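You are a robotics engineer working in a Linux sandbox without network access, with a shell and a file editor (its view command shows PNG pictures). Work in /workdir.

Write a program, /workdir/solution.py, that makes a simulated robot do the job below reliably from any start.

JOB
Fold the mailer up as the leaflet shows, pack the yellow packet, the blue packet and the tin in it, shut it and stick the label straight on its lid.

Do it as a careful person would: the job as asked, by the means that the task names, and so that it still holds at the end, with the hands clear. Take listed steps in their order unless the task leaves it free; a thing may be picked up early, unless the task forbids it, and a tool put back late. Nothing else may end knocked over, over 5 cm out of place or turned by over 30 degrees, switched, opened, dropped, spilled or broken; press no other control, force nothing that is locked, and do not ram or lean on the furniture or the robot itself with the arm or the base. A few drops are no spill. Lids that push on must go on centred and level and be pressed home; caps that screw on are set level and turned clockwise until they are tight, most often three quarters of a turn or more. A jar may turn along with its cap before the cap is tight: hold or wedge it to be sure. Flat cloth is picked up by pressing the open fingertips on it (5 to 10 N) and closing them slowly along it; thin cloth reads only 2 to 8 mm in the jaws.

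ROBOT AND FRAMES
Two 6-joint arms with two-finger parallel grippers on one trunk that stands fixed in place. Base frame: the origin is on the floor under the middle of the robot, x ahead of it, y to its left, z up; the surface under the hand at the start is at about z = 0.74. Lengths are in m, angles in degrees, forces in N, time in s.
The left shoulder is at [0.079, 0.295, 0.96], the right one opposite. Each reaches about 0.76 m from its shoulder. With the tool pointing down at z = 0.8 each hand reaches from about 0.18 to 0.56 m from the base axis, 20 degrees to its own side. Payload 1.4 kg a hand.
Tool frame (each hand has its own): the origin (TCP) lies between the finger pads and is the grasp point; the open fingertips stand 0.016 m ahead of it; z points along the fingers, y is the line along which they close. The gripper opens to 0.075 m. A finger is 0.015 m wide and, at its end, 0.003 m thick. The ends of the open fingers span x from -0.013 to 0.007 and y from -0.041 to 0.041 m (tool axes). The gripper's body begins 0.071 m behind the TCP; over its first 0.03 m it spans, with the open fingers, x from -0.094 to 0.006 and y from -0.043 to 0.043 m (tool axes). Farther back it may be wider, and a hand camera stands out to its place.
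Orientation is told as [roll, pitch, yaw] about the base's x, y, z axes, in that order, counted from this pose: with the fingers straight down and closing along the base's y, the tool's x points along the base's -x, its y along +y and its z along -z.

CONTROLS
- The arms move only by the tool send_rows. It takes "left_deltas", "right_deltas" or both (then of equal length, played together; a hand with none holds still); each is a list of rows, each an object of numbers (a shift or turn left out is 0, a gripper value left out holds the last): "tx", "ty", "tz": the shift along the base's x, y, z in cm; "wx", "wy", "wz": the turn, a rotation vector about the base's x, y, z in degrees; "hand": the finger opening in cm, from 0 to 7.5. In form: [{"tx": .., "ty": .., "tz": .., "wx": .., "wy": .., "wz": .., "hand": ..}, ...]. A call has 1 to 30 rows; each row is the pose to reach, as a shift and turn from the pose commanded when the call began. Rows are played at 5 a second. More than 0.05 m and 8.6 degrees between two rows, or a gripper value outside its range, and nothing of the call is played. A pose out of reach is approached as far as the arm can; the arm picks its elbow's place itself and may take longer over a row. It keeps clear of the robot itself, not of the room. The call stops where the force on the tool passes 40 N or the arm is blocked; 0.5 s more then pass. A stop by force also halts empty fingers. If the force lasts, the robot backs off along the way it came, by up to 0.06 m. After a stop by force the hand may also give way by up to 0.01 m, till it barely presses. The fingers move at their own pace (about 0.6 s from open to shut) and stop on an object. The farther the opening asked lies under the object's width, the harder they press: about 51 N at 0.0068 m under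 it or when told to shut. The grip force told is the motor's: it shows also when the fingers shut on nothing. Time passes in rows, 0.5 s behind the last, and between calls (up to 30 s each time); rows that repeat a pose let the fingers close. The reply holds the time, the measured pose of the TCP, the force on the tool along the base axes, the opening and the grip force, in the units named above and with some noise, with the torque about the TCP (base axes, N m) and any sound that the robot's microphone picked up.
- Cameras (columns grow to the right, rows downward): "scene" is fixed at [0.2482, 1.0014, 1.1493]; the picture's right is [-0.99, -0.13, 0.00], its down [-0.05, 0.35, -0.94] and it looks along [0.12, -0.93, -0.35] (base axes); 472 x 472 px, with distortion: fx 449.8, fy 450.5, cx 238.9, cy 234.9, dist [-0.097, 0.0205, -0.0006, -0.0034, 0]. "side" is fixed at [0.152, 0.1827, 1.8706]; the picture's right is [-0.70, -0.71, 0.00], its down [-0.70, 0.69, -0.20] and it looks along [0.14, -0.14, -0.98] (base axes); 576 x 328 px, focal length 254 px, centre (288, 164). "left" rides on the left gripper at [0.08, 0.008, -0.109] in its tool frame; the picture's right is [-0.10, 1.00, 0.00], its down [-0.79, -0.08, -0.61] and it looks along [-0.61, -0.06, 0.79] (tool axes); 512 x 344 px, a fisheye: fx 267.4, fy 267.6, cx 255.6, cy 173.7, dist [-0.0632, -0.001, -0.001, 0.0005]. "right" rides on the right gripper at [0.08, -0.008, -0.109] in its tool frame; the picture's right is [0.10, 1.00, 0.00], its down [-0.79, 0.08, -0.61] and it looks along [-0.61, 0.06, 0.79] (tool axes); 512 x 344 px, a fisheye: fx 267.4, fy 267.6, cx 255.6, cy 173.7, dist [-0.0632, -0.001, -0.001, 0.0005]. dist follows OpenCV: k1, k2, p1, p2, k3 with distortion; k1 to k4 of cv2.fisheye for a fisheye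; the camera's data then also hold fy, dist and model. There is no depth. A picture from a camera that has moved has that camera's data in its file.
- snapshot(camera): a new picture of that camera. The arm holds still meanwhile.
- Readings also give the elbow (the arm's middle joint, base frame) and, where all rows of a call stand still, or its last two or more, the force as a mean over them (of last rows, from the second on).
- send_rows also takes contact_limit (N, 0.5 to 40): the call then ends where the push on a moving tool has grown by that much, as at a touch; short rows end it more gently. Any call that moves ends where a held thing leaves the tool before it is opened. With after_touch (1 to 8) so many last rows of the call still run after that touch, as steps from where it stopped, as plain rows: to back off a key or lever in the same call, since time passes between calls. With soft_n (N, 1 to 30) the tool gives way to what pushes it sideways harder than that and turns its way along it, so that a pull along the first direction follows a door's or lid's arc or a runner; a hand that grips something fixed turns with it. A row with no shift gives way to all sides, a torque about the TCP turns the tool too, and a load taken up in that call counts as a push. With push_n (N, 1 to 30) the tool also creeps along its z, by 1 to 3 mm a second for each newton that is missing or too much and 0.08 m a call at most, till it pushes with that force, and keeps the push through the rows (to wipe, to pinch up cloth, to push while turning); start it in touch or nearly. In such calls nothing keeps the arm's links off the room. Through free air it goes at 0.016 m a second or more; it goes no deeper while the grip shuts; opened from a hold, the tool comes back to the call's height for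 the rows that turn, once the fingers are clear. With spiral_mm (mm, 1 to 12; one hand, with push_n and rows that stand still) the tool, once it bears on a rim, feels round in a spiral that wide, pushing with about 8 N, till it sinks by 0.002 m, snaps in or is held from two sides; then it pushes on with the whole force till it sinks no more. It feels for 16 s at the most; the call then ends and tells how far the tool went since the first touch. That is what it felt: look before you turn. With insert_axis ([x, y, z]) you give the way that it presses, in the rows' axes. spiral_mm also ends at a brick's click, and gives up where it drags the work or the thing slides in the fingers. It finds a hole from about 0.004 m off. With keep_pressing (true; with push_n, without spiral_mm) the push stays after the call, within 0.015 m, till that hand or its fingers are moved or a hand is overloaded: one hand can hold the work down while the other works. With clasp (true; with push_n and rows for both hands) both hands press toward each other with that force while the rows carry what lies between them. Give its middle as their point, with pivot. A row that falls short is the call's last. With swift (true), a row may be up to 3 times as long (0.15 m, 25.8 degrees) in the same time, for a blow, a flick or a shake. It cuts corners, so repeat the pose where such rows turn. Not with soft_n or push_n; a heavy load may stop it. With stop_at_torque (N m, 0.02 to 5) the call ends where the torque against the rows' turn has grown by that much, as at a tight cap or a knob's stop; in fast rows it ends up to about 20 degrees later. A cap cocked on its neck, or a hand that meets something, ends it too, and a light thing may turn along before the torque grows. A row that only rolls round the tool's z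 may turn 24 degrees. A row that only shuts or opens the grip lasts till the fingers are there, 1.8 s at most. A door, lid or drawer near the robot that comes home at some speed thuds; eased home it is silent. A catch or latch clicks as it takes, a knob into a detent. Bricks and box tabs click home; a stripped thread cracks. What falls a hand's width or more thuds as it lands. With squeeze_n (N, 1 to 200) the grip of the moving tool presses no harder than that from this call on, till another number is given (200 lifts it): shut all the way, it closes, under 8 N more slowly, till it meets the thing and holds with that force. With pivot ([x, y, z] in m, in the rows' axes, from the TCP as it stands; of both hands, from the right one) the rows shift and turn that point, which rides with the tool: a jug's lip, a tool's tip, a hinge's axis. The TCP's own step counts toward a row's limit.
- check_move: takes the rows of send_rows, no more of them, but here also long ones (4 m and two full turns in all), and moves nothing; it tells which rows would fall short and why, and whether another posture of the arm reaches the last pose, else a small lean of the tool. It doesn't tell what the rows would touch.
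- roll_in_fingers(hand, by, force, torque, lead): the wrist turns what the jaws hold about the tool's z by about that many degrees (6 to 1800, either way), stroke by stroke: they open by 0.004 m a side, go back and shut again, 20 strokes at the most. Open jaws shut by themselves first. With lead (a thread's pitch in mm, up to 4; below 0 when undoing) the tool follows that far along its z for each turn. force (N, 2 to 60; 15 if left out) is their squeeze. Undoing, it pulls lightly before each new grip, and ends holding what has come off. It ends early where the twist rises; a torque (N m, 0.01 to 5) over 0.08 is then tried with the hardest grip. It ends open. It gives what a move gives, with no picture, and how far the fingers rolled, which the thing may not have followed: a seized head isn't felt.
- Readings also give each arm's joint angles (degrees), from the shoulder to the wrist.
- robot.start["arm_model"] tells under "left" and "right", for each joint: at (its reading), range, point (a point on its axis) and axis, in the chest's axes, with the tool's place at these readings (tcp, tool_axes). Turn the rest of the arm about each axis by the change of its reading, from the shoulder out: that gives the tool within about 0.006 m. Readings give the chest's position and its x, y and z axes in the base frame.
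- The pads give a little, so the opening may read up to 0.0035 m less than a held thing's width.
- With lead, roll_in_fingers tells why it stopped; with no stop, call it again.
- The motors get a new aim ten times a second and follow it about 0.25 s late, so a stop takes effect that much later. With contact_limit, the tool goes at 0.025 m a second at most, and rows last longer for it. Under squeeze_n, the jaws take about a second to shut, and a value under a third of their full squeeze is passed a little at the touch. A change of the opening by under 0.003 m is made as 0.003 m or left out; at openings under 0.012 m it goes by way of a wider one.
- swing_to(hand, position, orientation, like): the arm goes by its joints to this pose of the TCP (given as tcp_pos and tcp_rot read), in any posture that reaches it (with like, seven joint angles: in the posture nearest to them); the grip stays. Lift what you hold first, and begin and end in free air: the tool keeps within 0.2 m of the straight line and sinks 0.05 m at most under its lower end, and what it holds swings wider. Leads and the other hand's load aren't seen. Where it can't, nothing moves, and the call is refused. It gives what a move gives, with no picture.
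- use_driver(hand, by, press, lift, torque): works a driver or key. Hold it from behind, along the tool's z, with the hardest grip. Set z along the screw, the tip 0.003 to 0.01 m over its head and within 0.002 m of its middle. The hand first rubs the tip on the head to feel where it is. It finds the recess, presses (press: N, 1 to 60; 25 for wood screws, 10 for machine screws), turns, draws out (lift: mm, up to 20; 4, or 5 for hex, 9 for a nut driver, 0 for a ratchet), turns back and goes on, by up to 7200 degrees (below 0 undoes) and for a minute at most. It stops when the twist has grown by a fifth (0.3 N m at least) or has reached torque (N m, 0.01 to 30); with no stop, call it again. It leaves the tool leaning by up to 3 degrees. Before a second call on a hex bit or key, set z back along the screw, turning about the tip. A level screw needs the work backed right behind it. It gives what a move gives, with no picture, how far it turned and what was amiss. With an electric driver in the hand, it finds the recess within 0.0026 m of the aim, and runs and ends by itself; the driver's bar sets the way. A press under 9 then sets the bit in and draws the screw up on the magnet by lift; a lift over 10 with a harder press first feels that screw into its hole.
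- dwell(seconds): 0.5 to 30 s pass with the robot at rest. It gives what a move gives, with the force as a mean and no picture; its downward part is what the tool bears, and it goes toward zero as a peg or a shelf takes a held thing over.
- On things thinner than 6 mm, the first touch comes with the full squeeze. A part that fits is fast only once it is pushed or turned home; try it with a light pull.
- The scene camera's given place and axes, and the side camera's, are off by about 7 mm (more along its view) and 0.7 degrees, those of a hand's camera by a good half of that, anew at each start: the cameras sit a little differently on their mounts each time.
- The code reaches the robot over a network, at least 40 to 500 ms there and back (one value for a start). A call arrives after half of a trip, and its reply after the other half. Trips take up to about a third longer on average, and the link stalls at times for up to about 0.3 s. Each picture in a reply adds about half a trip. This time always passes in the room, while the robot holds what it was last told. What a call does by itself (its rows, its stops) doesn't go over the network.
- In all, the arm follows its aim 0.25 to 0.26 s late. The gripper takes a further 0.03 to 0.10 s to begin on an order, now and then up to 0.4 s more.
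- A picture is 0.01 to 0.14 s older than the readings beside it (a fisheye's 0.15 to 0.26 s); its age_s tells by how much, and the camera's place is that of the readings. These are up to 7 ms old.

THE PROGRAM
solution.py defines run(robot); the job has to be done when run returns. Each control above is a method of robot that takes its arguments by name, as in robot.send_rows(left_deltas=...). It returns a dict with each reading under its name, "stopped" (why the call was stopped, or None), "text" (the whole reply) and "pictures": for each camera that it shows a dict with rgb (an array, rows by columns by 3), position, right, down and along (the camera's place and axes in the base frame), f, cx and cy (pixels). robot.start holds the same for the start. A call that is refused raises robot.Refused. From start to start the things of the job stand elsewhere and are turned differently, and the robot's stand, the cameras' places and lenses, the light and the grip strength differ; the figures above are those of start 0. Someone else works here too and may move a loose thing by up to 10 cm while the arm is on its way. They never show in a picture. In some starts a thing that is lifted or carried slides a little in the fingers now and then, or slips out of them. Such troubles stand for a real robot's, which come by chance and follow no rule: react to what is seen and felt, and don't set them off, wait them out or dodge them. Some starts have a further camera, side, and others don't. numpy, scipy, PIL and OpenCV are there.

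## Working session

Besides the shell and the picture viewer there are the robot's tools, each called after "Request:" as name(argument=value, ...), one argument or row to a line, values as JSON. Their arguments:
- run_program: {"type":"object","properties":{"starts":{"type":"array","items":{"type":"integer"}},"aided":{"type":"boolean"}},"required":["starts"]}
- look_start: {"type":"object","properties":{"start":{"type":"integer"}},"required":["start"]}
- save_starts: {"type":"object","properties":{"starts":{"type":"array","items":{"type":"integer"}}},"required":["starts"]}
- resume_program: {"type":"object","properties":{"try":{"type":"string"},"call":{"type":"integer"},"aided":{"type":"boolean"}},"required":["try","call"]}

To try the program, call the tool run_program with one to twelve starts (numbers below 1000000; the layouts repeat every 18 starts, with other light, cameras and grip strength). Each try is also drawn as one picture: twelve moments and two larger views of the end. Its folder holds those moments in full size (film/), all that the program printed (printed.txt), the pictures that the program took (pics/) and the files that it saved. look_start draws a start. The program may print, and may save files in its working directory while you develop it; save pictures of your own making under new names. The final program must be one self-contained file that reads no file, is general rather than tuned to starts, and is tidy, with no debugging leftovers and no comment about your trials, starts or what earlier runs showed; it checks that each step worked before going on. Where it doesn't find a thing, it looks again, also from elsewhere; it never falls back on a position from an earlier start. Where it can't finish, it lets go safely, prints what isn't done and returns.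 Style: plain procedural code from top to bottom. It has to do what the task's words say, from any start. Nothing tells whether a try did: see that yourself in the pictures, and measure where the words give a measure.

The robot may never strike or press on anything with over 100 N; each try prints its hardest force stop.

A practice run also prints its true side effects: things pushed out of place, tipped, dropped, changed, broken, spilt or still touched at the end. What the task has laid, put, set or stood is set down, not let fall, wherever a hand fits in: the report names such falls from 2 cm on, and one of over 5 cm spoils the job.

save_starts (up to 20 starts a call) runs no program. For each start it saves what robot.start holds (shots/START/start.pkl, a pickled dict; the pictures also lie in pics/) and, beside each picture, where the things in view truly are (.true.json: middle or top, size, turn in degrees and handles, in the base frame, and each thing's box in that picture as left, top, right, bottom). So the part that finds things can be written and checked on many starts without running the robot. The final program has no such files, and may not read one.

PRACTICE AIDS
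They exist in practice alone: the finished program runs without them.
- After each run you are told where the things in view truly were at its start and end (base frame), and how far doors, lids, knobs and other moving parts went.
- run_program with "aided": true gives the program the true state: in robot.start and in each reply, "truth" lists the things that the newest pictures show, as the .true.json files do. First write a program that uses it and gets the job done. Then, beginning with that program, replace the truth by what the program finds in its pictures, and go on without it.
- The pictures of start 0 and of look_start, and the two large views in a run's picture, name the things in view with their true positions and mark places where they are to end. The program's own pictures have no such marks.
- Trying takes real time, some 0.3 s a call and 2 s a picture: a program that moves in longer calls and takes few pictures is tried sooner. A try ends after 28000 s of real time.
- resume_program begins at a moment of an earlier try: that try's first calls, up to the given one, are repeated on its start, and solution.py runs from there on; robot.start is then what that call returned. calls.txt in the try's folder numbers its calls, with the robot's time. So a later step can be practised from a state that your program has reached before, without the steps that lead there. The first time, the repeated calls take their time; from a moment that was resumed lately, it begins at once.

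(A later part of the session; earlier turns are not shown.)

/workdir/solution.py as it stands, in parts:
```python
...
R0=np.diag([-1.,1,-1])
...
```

View /workdir/tmp/a.png

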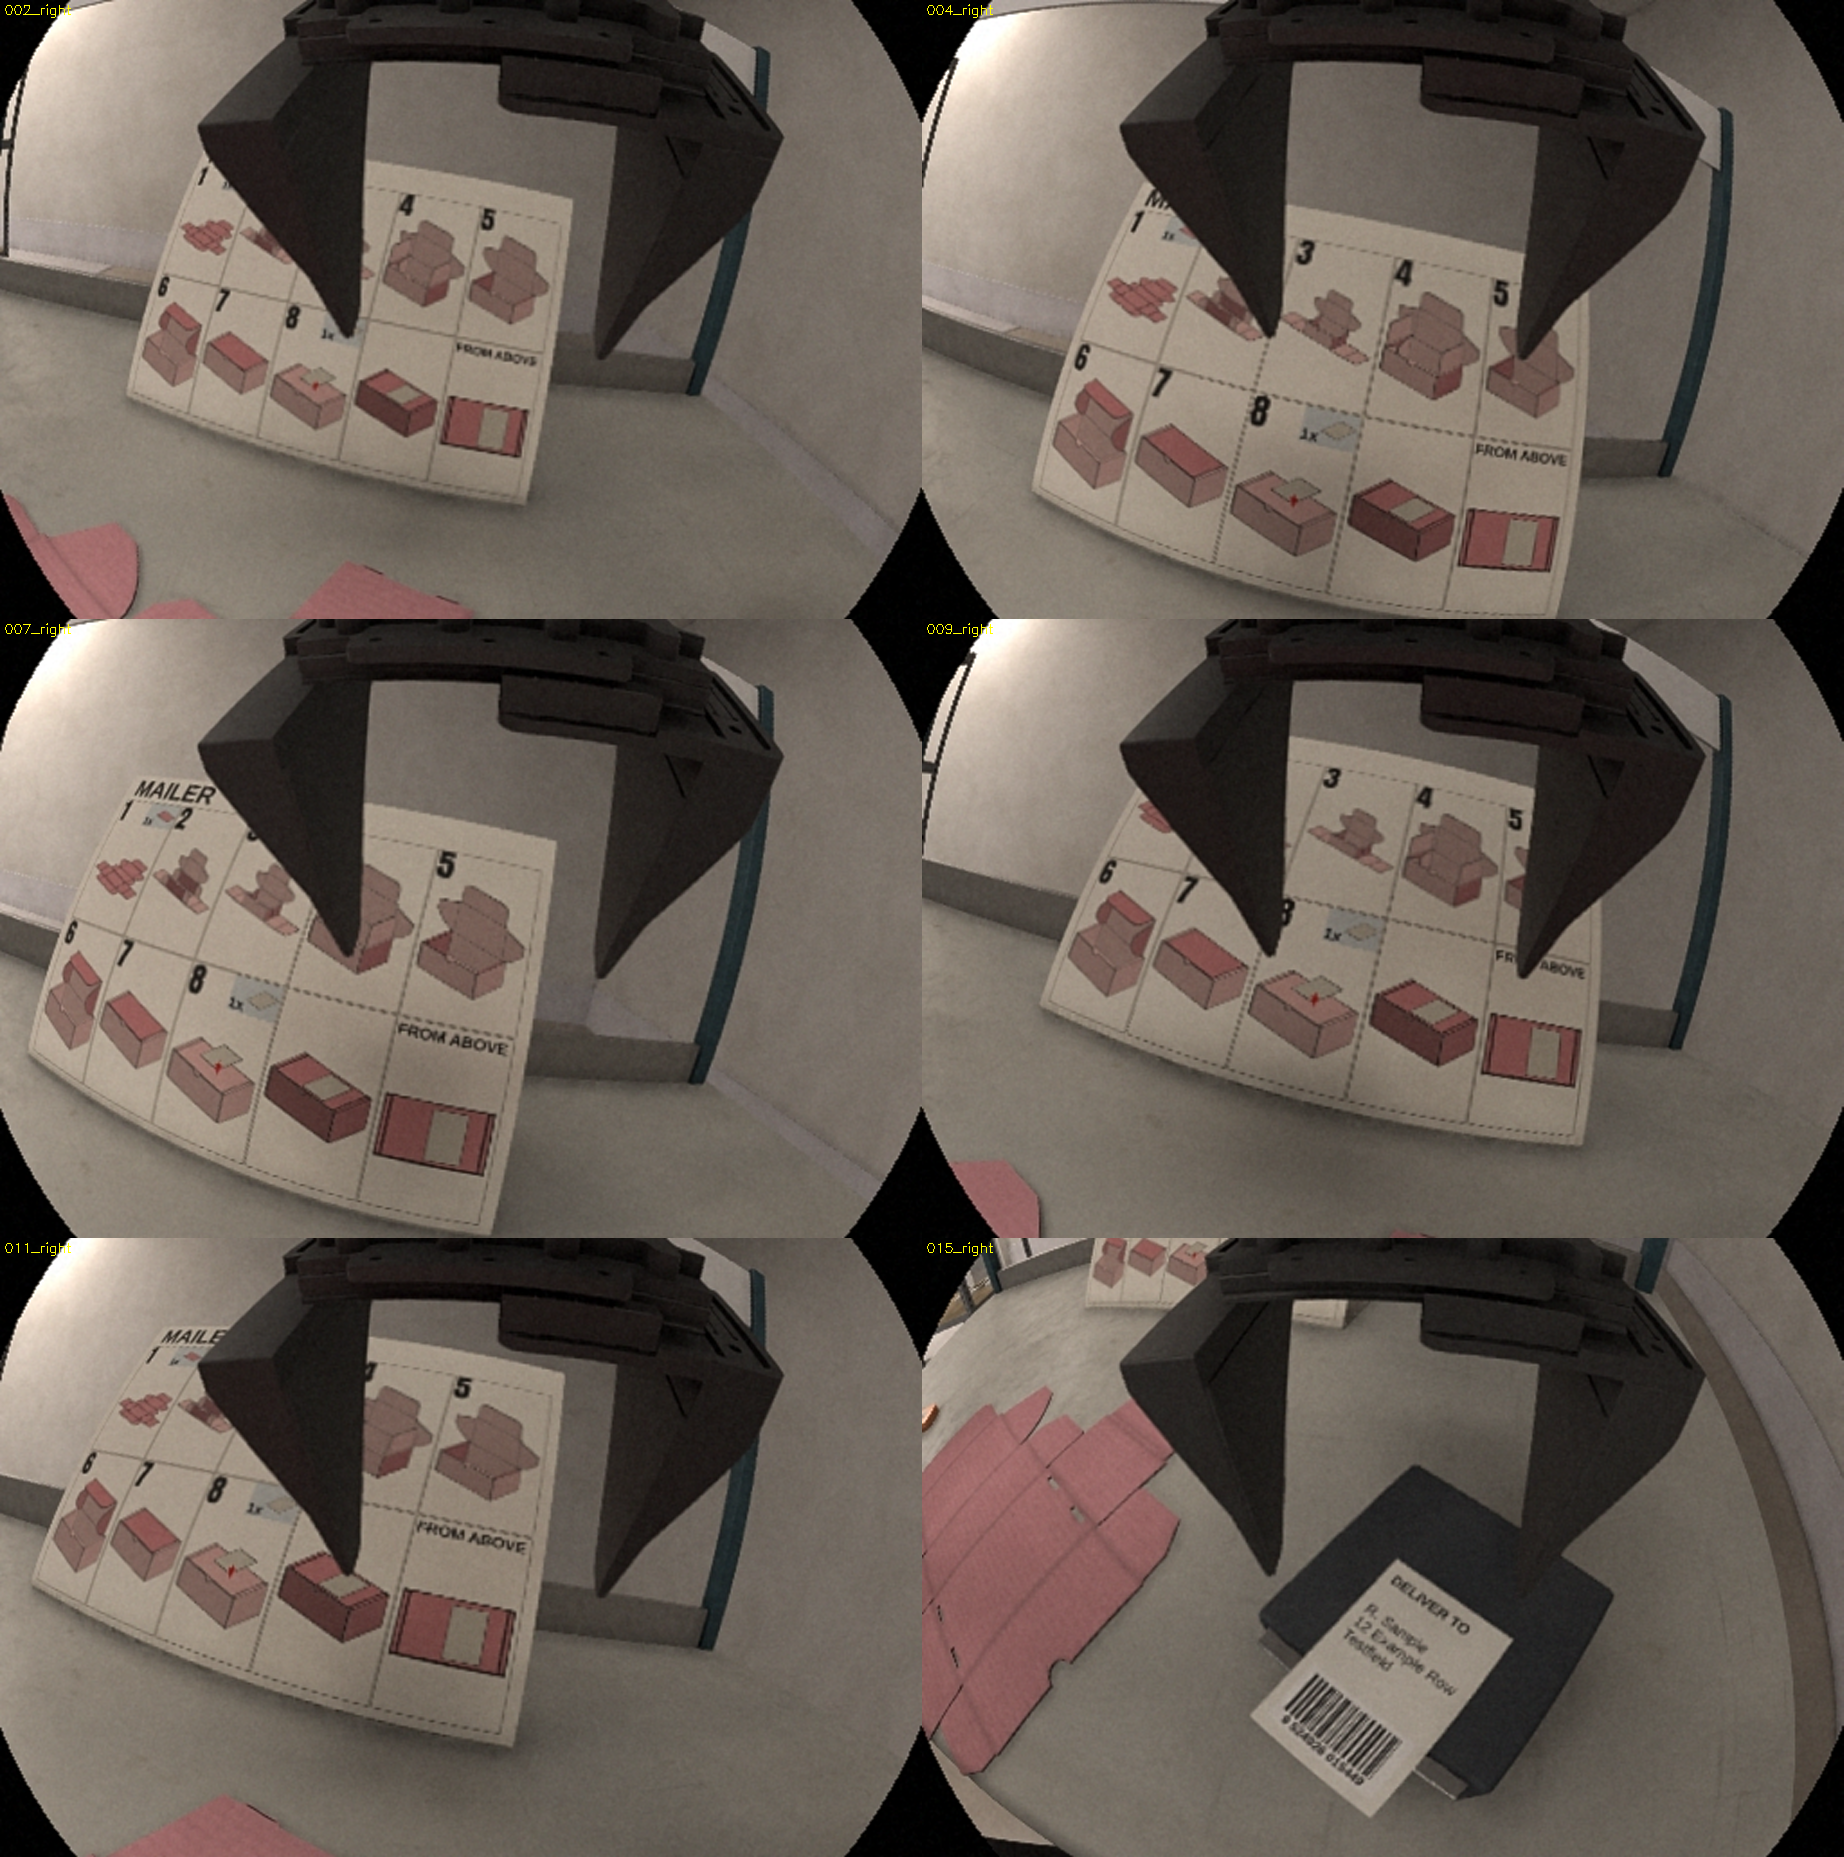

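View /workdir/tmp/b.png

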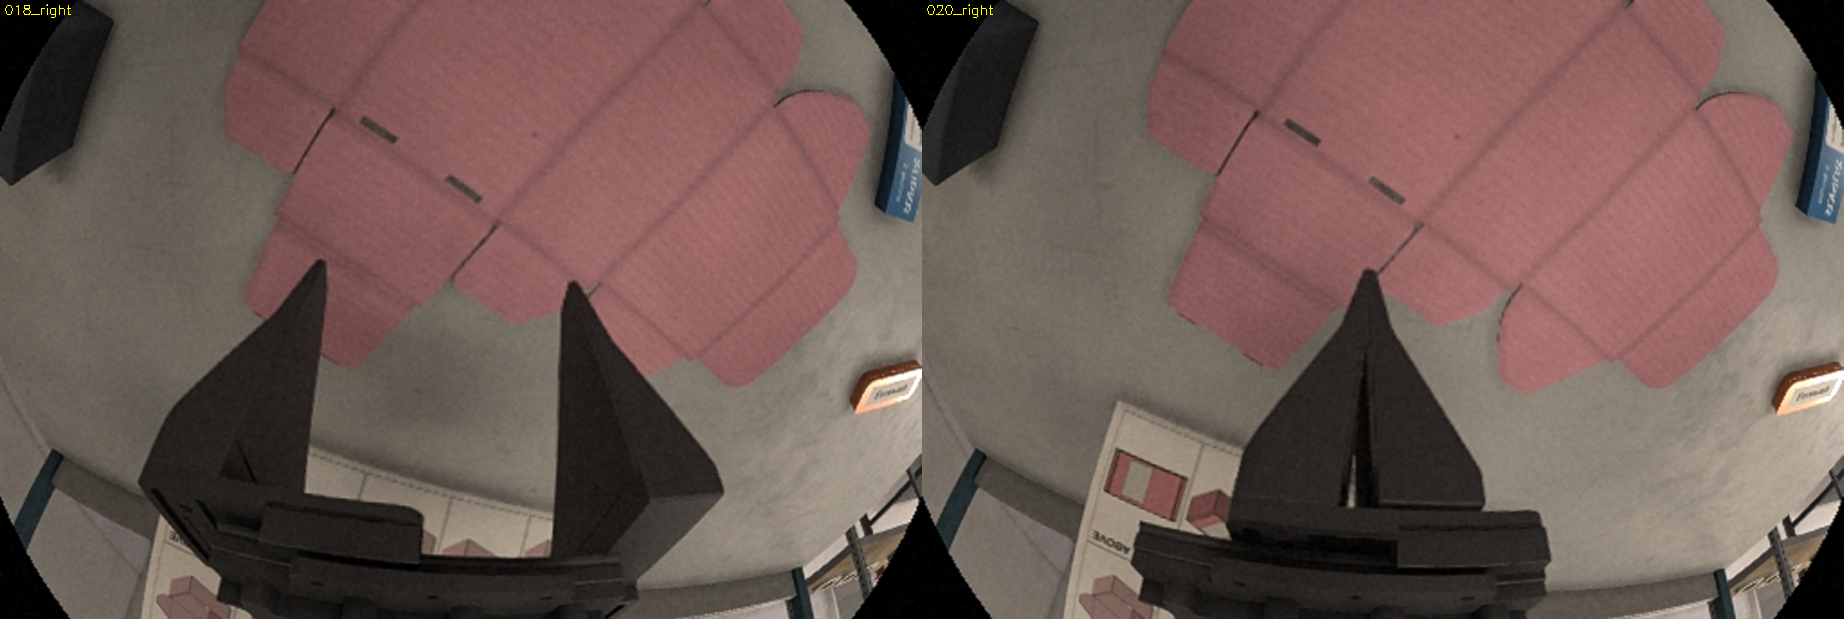

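```bash
cd /workdir; cat > tools/geo.py <<'E'
import numpy as np, cv2, json, pickle, glob
from scipy.spatial.transform import Rotation as Rot
def load_pic(path):
    c=json.load(open(path[:-4]+'.json')); c={k:(np.array(v) if isinstance(v,list) else v) for k,v in c.items()}
    c['rgb']=cv2.imread(path)[:,:,::-1].copy(); return c
def cam_pose(c):
    R=np.stack([c['right'],c['down'],c['along']],1); U,_,V=np.linalg.svd(R); return U@V,np.array(c['position'],float)
def proj_cam(c,P):
    x,y,z=P[...,0],P[...,1],P[...,2]; fx=c['f']; fy=c.get('fy',fx); m=c.get('model')
    if m=='fisheye':
        r=np.hypot(x,y)+1e-12; t=np.arctan2(r,z); k=c['dist']; t2=t*t
        s=t*(1+t2*(k[0]+t2*(k[1]+t2*(k[2]+t2*k[3]))))/r; u,v=x*s,y*s
    else:
        z=np.maximum(z,1e-6); u,v=x/z,y/z
        if m=='radial':
            k1,k2,p1,p2,k3=c['dist']; r2=u*u+v*v; s=1+r2*(k1+r2*(k2+r2*k3))
            u,v=u*s+2*p1*u*v+p2*(r2+2*u*u),v*s+p1*(r2+2*v*v)+2*p2*u*v
    return np.stack([fx*u+c['cx'],fy*v+c['cy']],-1)
def project(c,P,pose=None):
    R,p=pose if pose is not None else cam_pose(c)
    return proj_cam(c,(np.asarray(P)-p)@R)
def Rz(d): return Rot.from_euler('z',d,degrees=True).as_matrix()
def truth(s):
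    th={}
    for f in glob.glob(f'/workdir/shots/{s}/pics/*.true.json'):
        for x in json.load(open(f))['things']:
            n=x['name']
            if n=='packet' and n in th and th[n]['centre']!=x['centre']: n='packet2'
            th[n]=x
    return th
E
python3 - <<'E'
import sys; sys.path.insert(0,'tools')
from geo import *
acc={}
for s in range(18):
    th=truth(s); m=th['mailer']; R=Rz(m['yaw']); c=np.array(m['centre'])
    for n,x in th.items():
        if 'moves' in x:
            for k in ['centre','pivot','handles']:
                if k in x: acc.setdefault((n,k),[]).append((np.array(x[k]).reshape(-1)[:3]-c)@R)
for k in sorted(acc): print(k,len(acc[k]),np.round(np.mean(acc[k],0)*1000,1),np.round(np.std(acc[k],0)*1000,1))
out=[]
for s,cn in [(0,'right'),(3,'right'),(8,'side'),(4,'right')]:
    th=truth(s); m=th['mailer']; R=Rz(m['yaw']); c=np.array(m['centre']); c[2]=0.743
    cam=load_pic(f'shots/{s}/pics/000_{cn}.png')
    X,Y=np.meshgrid(np.arange(-280,280,0.7)/1000,np.arange(330,-160,-0.7)/1000)
    P=np.stack([X,Y,0*X],-1)@R.T+c
    uv=project(cam,P).astype(np.float32)
    out.append(cv2.remap(cam['rgb'],uv[...,0],uv[...,1],cv2.INTER_CUBIC))
cv2.imwrite('tmp/a.png',np.vstack([np.hstack(out[:2]),np.hstack(out[2:])])[:,:,::-1])
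E
```

```text
('mailer back wall', 'centre') 13 [ 0.4 90.7  0. ] [0.5 0.4 0. ]
('mailer back wall', 'pivot') 13 [ 0.2 53.9  0. ] [0.5 0.4 0. ]
('mailer front wall', 'centre') 11 [  0.1 -89.9   0. ] [0.4 0.3 0. ]
('mailer front wall', 'pivot') 11 [  0.1 -53.9   0. ] [0.4 0.1 0. ]
('mailer left back ear', 'centre') 10 [-111.1   89.1    0. ] [0.4 0.7 0. ]
('mailer left back ear', 'handles') 10 [-129.3   85.4    0. ] [0.6 0.7 0. ]
('mailer left back ear', 'pivot') 10 [-87.1  91.2   0. ] [0.5 0.6 0. ]
('mailer left front ear', 'centre') 11 [-111.4  -88.8    0. ] [0.3 0.7 0. ]
('mailer left front ear', 'handles') 11 [-129.4  -84.9    0. ] [0.5 0.6 0. ]
('mailer left front ear', 'pivot') 11 [-87.4 -91.    0. ] [0.5 0.6 0. ]
('mailer left inner wall', 'centre') 10 [-206.2    0.7    0. ] [0.3 0.9 0. ]
('mailer left inner wall', 'handles') 10 [-234.7    0.7    0. ] [0.4 0.9 0. ]
('mailer left inner wall', 'pivot') 10 [-170.4    0.6    0. ] [0.4 0.7 0. ]
('mailer left lid wing', 'centre') 8 [-106.4  178.8    0. ] [1.  0.6 0. ]
('mailer left lid wing', 'handles') 8 [-135.3  188.2    0. ] [1.1 0.8 0. ]
('mailer left lid wing', 'pivot') 8 [-79.3 177.8   0. ] [1.  0.6 0. ]
('mailer left outer wall', 'centre') 14 [-127.3    0.2    0. ] [0.3 0.6 0. ]
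('mailer left outer wall', 'pivot') 14 [-90.6   0.3   0. ] [0.4 0.6 0. ]
('mailer left wall top', 'centre') 10 [-167.2    0.3    0. ] [0.4 0.7 0. ]
('mailer left wall top', 'pivot') 10 [-163.6    0.3    0. ] [0.3 0.5 0. ]
('mailer lid', 'centre') 8 [-1.000e-01  1.794e+02  0.000e+00] [0.8 0.3 0. ]
('mailer lid', 'pivot') 8 [1.00e-01 1.27e+02 0.00e+00] [0.7 0.4 0. ]
('mailer right back ear', 'centre') 13 [111.5  88.9   0. ] [0.5 0.7 0. ]
('mailer right back ear', 'handles') 13 [129.6  85.1   0. ] [0.5 0.7 0. ]
('mailer right back ear', 'pivot') 13 [87.4 91.2  0. ] [0.5 0.6 0. ]
('mailer right front ear', 'centre') 11 [111.4 -89.6   0. ] [0.4 0.6 0. ]
('mailer right front ear', 'handles') 11 [129.4 -85.4   0. ] [0.4 0.5 0. ]
('mailer right front ear', 'pivot') 11 [ 87.4 -91.4   0. ] [0.3 0.4 0. ]
('mailer right inner wall', 'centre') 7 [206.5  -0.4   0. ] [0.4 0.7 0. ]
('mailer right inner wall', 'handles') 7 [235.1  -0.5   0. ] [0.5 1.1 0. ]
('mailer right inner wall', 'pivot') 7 [170.7  -0.4   0. ] [0.4 0.7 0. ]
('mailer right lid wing', 'centre') 6 [106.3 179.2   0. ] [0.9 0.7 0. ]
('mailer right lid wing', 'handles') 6 [135.3 188.5   0. ] [0.8 1.  0. ]
('mailer right lid wing', 'pivot') 6 [ 79.2 178.    0. ] [0.9 0.6 0. ]
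('mailer right outer wall', 'centre') 12 [127.7  -0.2   0. ] [0.4 0.6 0. ]
('mailer right outer wall', 'pivot') 12 [91.  -0.1  0. ] [0.4 0.4 0. ]
('mailer right wall top', 'centre') 11 [167.7  -0.3   0. ] [0.4 0.8 0. ]
('mailer right wall top', 'pivot') 11 [164.2  -0.3   0. ] [0.2 0.9 0. ]
('mailer tuck flap', 'centre') 7 [2.000e-01 2.648e+02 0.000e+00] [1.2 0.4 0. ]
('mailer tuck flap', 'handles') 7 [1.000e-01 2.898e+02 0.000e+00] [1.4 0.5 0. ]
('mailer tuck flap', 'pivot') 7 [2.000e-01 2.316e+02 0.000e+00] [1.4 0.4 0. ]
```

View /workdir/tmp/a.png

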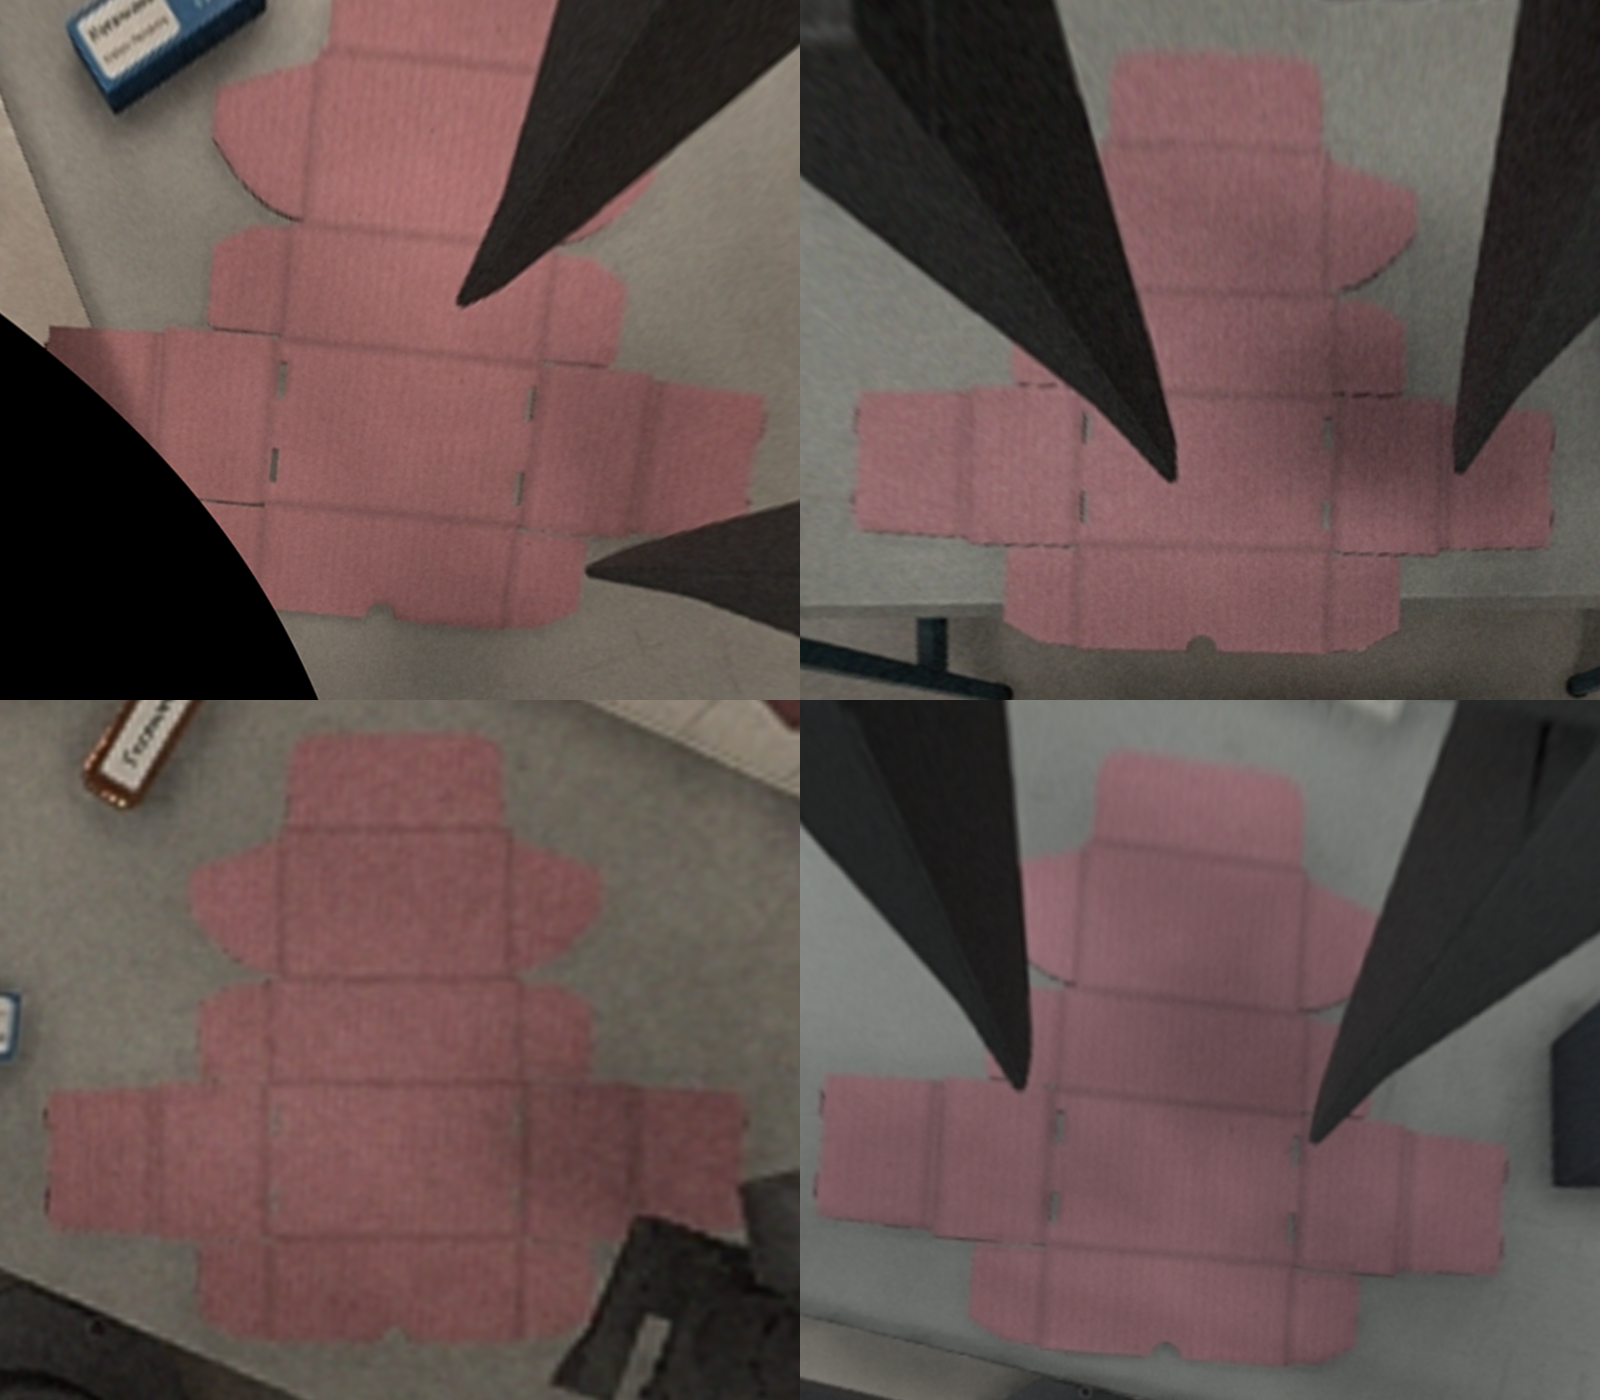

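```bash
cd /workdir; cat > tools/fit0.py <<'E'
import sys; sys.path.insert(0,'/workdir/tools')
from geo import *
from scipy.optimize import least_squares
from scipy.ndimage import map_coordinates
half=[(9,-126),(113,-126),(138,-113),(138,-55),(170,-54),(170,-50),(242,-50),(242,50),(170,50),(170,54),(138,55),(138,113),(113,126),(85,127),(105,134),(128,155),(143,180),(143,195),(79,225),(76,231),(76,285),(72,294),(62,298)]
poly=np.array(half+[(-x,y) for x,y in half[::-1]],float)/1000
def samples(poly,step=0.005):
    P=[];N=[]
    for a,b in zip(poly,np.roll(poly,-1,0)):
        L=np.linalg.norm(b-a); n=int(L/step)
        for i in range(n):
            t=(i+.5)/n; P.append(a+(b-a)*t); d=(b-a)/L; N.append([d[1],-d[0]])
    return np.array(P),np.array(N)
SP,SN=samples(poly)
def pinkness(rgb):
    f=cv2.GaussianBlur(rgb.astype(np.float32),(0,0),0.7)
    return (f[...,0]-f[...,1])/(f.sum(-1)+20)*3, f.mean(-1)
def fit(cam,R,p):
    pk,lum=pinkness(cam['rgb']); H,W=pk.shape
    P3=np.c_[SP,0*SP[:,0]]; N3=np.c_[SN,0*SN[:,0]]
    for rng in [30,30,20,12,8,5,4,4]:
        uv=project(cam,P3,(R,p)); T3=np.c_[-SN[:,1],SN[:,0],0*SN[:,0]]
        t=project(cam,P3+T3*1e-3,(R,p))-uv; t/=np.linalg.norm(t,axis=1)[:,None]; n=np.c_[t[:,1],-t[:,0]]
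        n*=np.sign(((project(cam,P3+N3*1e-3,(R,p))-uv)*n).sum(1))[:,None]
        s=np.arange(-rng-3,rng+3.1,0.5); q=uv[:,None]+n[:,None]*s[None,:,None]
        a=map_coordinates(pk,[q[...,1],q[...,0]],order=1,cval=np.nan); l=map_coordinates(lum,[q[...,1],q[...,0]],order=1,cval=0)
        g=np.nan_to_num(a[:,4:-8]-a[:,8:-4]); ok=(l[:,12:]>0.7*l[:,:-12])&(a[:,:-12]>0.25)&(a[:,12:]<0.2)&(l[:,:-12]>40)
        g=g*ok; i=g.argmax(1); good=g.max(1)>0.1
        j=np.clip(i,1,g.shape[1]-2); r=np.arange(len(j)); den=g[r,j-1]-2*g[r,j]+g[r,j+1]
        off=s[6:-6][j]+0.5*np.clip(0.5*(g[r,j-1]-g[r,j+1])/np.minimum(den,-1e-6),-1,1)
        tgt=uv+n*off[:,None]
        if good.sum()<30: return None
        def res(x):
            return ((project(cam,P3[good],(Rot.from_rotvec(x[:3]).as_matrix()@R,p+x[3:]))-tgt[good])*n[good]).sum(1)
        o=least_squares(lambda x:np.r_[res(x),x[3:]*100],np.zeros(6),loss='soft_l1',f_scale=rng/6)
        R=Rot.from_rotvec(o.x[:3]).as_matrix()@R; p=p+o.x[3:]
    return R,p,good.sum(),np.median(abs(res(np.zeros(6))))
if __name__=='__main__':
    X,Y=np.meshgrid(np.arange(-255,255,0.3)/1000,np.arange(310,-135,-0.3)/1000); G=np.stack([X,Y,0*X],-1)
    S=np.zeros(X.shape+(3,)); Wt=np.zeros(X.shape)
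    items=[(s,cn,f'shots/{s}/pics/000_{cn}.png') for s in range(18) for cn in ['left','right']]+[(0,'right',f'runs/002_start0/pics/0{k}_right.png') for k in (18,20)]
    for s,cn,f in items:
        m=truth(s)['mailer']; Rm=Rz(m['yaw']); c=np.array(m['centre']); c[2]=0.742
        cam=load_pic(f); R,p=cam_pose(cam); R0=Rm.T@R; p0=Rm.T@(p-c)
        o=fit(cam,R0,p0)
        if o is None: continue
        R,p,n,e=o
        dR=Rm@R@R0.T@Rm.T
        tip=np.array([0.008 if cn=='right' else -0.008,0.0,0.135])
        print(s,cn,n,round(e,2),'rot',np.round(Rot.from_matrix(dR).as_rotvec(degrees=True),1),'pos',np.round(Rm@(p-p0)*1000,1),'tip',np.round(Rm@(p+R@tip-p0-R0@tip)*1000,1))
        if e<0.6 and n>120:
            uv=project(cam,G,(R,p)).astype(np.float32); im=cv2.remap(cam['rgb'],uv[...,0],uv[...,1],cv2.INTER_CUBIC).astype(float)
            d=np.linalg.norm(G-p,axis=-1); ref=np.median(im[900:1200,600:1100].reshape(-1,3),0)
            w=cv2.erode((im.mean(-1)>0.62*ref.mean()).astype(np.uint8),np.ones((1,1)))/d**8
            S+=im/ref*np.array([170,110,115])*w[...,None]; Wt+=w
    im=np.clip(S/(Wt[...,None]+1e-9),0,255).astype(np.uint8)
    np.save('tmp/avg.npy',im)
    im=np.clip((im.astype(float)-70)*2,0,255).astype(np.uint8)
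    for x in range(-250,251,10):
        for y in range(-130,310,10):
            cv2.circle(im,(int((x+255)/.3),int((310-y)/.3)),2 if x%50==0 and y%50==0 else 1,(0,0,255) if x%50==0 and y%50==0 else (255,255,0),-1)
    cv2.imwrite('tmp/a.png',im[:,:,::-1])
E
python3 tools/fit0.py
```

```text
0 left 288 0.38 rot [ 0.5  0.6 -0.8] pos [-1.2 -0.5  2.4] tip [-2.4 -0.7  1.5]
0 right 241 0.53 rot [-5.1  1.9  5.2] pos [ 6.4 -4.6 -2. ] tip [ 1.3 -6.7 -6.1]
1 left 46 0.56 rot [-35.2  37.8  -5.9] pos [ 269.8  403.3 -307.8] tip [ 189.7  329.4 -303.6]
1 right 244 0.73 rot [-0.9 -1.2 -0.7] pos [-2.1  8.7 -7.2] tip [ 0.3  6.  -5.7]
2 left 72 0.43 rot [-23.5  24.1  -3.6] pos [  90.     6.4 -212.6] tip [  39.4  -44.2 -220.4]
2 right 237 0.31 rot [ 0.9 -0.  -3.8] pos [-5.1 10.   8.6] tip [-4.2  6.3  8.8]
3 left 196 0.26 rot [-3.1  6.3 -0.9] pos [ 15.9 -18.2  11. ] tip [  3.4 -25.4   3.8]
3 right 286 0.52 rot [-0.4 -0.7  1.4] pos [-1.6  1.4 -3. ] tip [-0.8  2.5 -2.1]
4 left 308 0.24 rot [-2.1  0.2 -0.6] pos [ 5.2 -4.2 -3.6] tip [ 4.7 -9.  -3.2]
4 right 280 0.53 rot [-3.6 -0.8  3.7] pos [ 1.7 -4.4  0.6] tip [ 2.1 -5.7  0.8]
5 left 270 0.55 rot [ 1.4 -1.  -1. ] pos [ 8.8 -1.9  0.1] tip [10.3 -0.6  1. ]
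5 right 264 0.45 rot [-0.7  0.8  0.6] pos [-4.9  5.1  5.4] tip [-6.6  4.6  4.1]
6 left 287 0.47 rot [1.9 0.5 0.4] pos [-2.9  4.2  6.8] tip [-3.7  8.3  5.6]
6 right 281 0.57 rot [-0.8 -0.8  1.7] pos [ 9.8 -2.4 -7.3] tip [10.8 -1.3 -6.4]
7 left 290 0.5 rot [-1.6 -2.1 -1. ] pos [-1.5  9.6 -2.1] tip [2.  5.2 1.5]
7 right 231 0.62 rot [-3.7  0.7  5.3] pos [  4.3 -11.7   9.8] tip [  1.4 -11.3   7.7]
8 left 280 0.31 rot [ 1.6 -1.5  2. ] pos [-8.9 -0.4  5.8] tip [-5.9  5.5  7.7]
8 right 274 0.53 rot [-2.3  0.3  3.3] pos [  6.5 -10.2   2.6] tip [ 5.1 -9.8  1.6]
9 left 205 0.4 rot [ 1.4 -0.1 -2. ] pos [-2.7  3.  -2.5] tip [-3.1  2.9 -2.7]
9 right 211 0.37 rot [-0.9 -2.8  2.8] pos [ 7.9 -3.3 -4.6] tip [12.3 -0.8 -0.8]
10 left 276 0.54 rot [ 0.  -0.8 -2.4] pos [ 7.6  0.7 -9.3] tip [ 8.4 -2.7 -8.1]
10 right 294 0.46 rot [ 2.4 -1.8 -0.5] pos [-11.2   4.6  -4.9] tip [-7.8  8.4 -1.7]
11 left 196 0.27 rot [-0.1 -0.8  1.6] pos [-12.6   2.1   9.1] tip [-10.8   4.2  10.2]
11 right 270 0.27 rot [-0.4 -3.   1.8] pos [-7.7 -3.5 -1.1] tip [-2.7 -1.6  3.2]
12 left 231 0.27 rot [-0.4 -0.7  0.4] pos [ 1.1 -1.3 -1.2] tip [ 2.5 -1.6 -0.1]
12 right 274 0.42 rot [ 0.  -1.1  3.1] pos [ 1.4 -0.2 -1.3] tip [2.5 4.3 0.3]
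13 left 249 0.37 rot [ 0.6 -1.9  1.5] pos [-1.8 -2.6 -4.2] tip [ 2.2  0.8 -1.6]
13 right 252 0.32 rot [-0.2  1.3 -3.1] pos [7.2 3.3 2.2] tip [ 5.3 -1.4  0.3]
14 left 271 0.3 rot [-2.6  1.3 -0.3] pos [  0.8 -11.5   1.3] tip [ -1.7 -16.9   0.3]
14 right 192 0.27 rot [1.3 2.1 1.3] pos [14.9 -0.  -3.5] tip [10.4  4.1 -6. ]
15 left 271 0.49 rot [ 0.4 -2.7  1.6] pos [-1.2 -6.4  1.8] tip [ 4.2 -3.3  5.6]
15 right 238 0.49 rot [ 1.9 -0.5 -0.6] pos [-8.4  3.8  4.1] tip [-7.3  6.5  5.4]
16 left 268 0.4 rot [ 0.1 -4.6  5.7] pos [-6.7 -4.9 -9.7] tip [ 3.1  3.6 -3.1]
16 right 284 0.6 rot [-4.  -0.   1.1] pos [ 7.2 -0.1 -1.9] tip [ 7.  -5.9 -2.9]
17 left 262 0.43 rot [-0.2  0.3  0.7] pos [ 3.8 -6.3 -6.1] tip [ 3.5 -5.6 -6.4]
17 right 254 0.47 rot [ 0.8 -0.9 -0.2] pos [-4.6  0.7 -1.5] tip [-2.9  1.9  0. ]
0 right 199 0.82 rot [-4.4  2.6  5.2] pos [ 6.4 -7.3 -1.1] tip [-0.  -8.4 -6. ]
0 right 229 0.79 rot [-4.5  2.9  5.2] pos [ 7.2 -6.  -0.5] tip [ 0.3 -7.5 -5.7]
```

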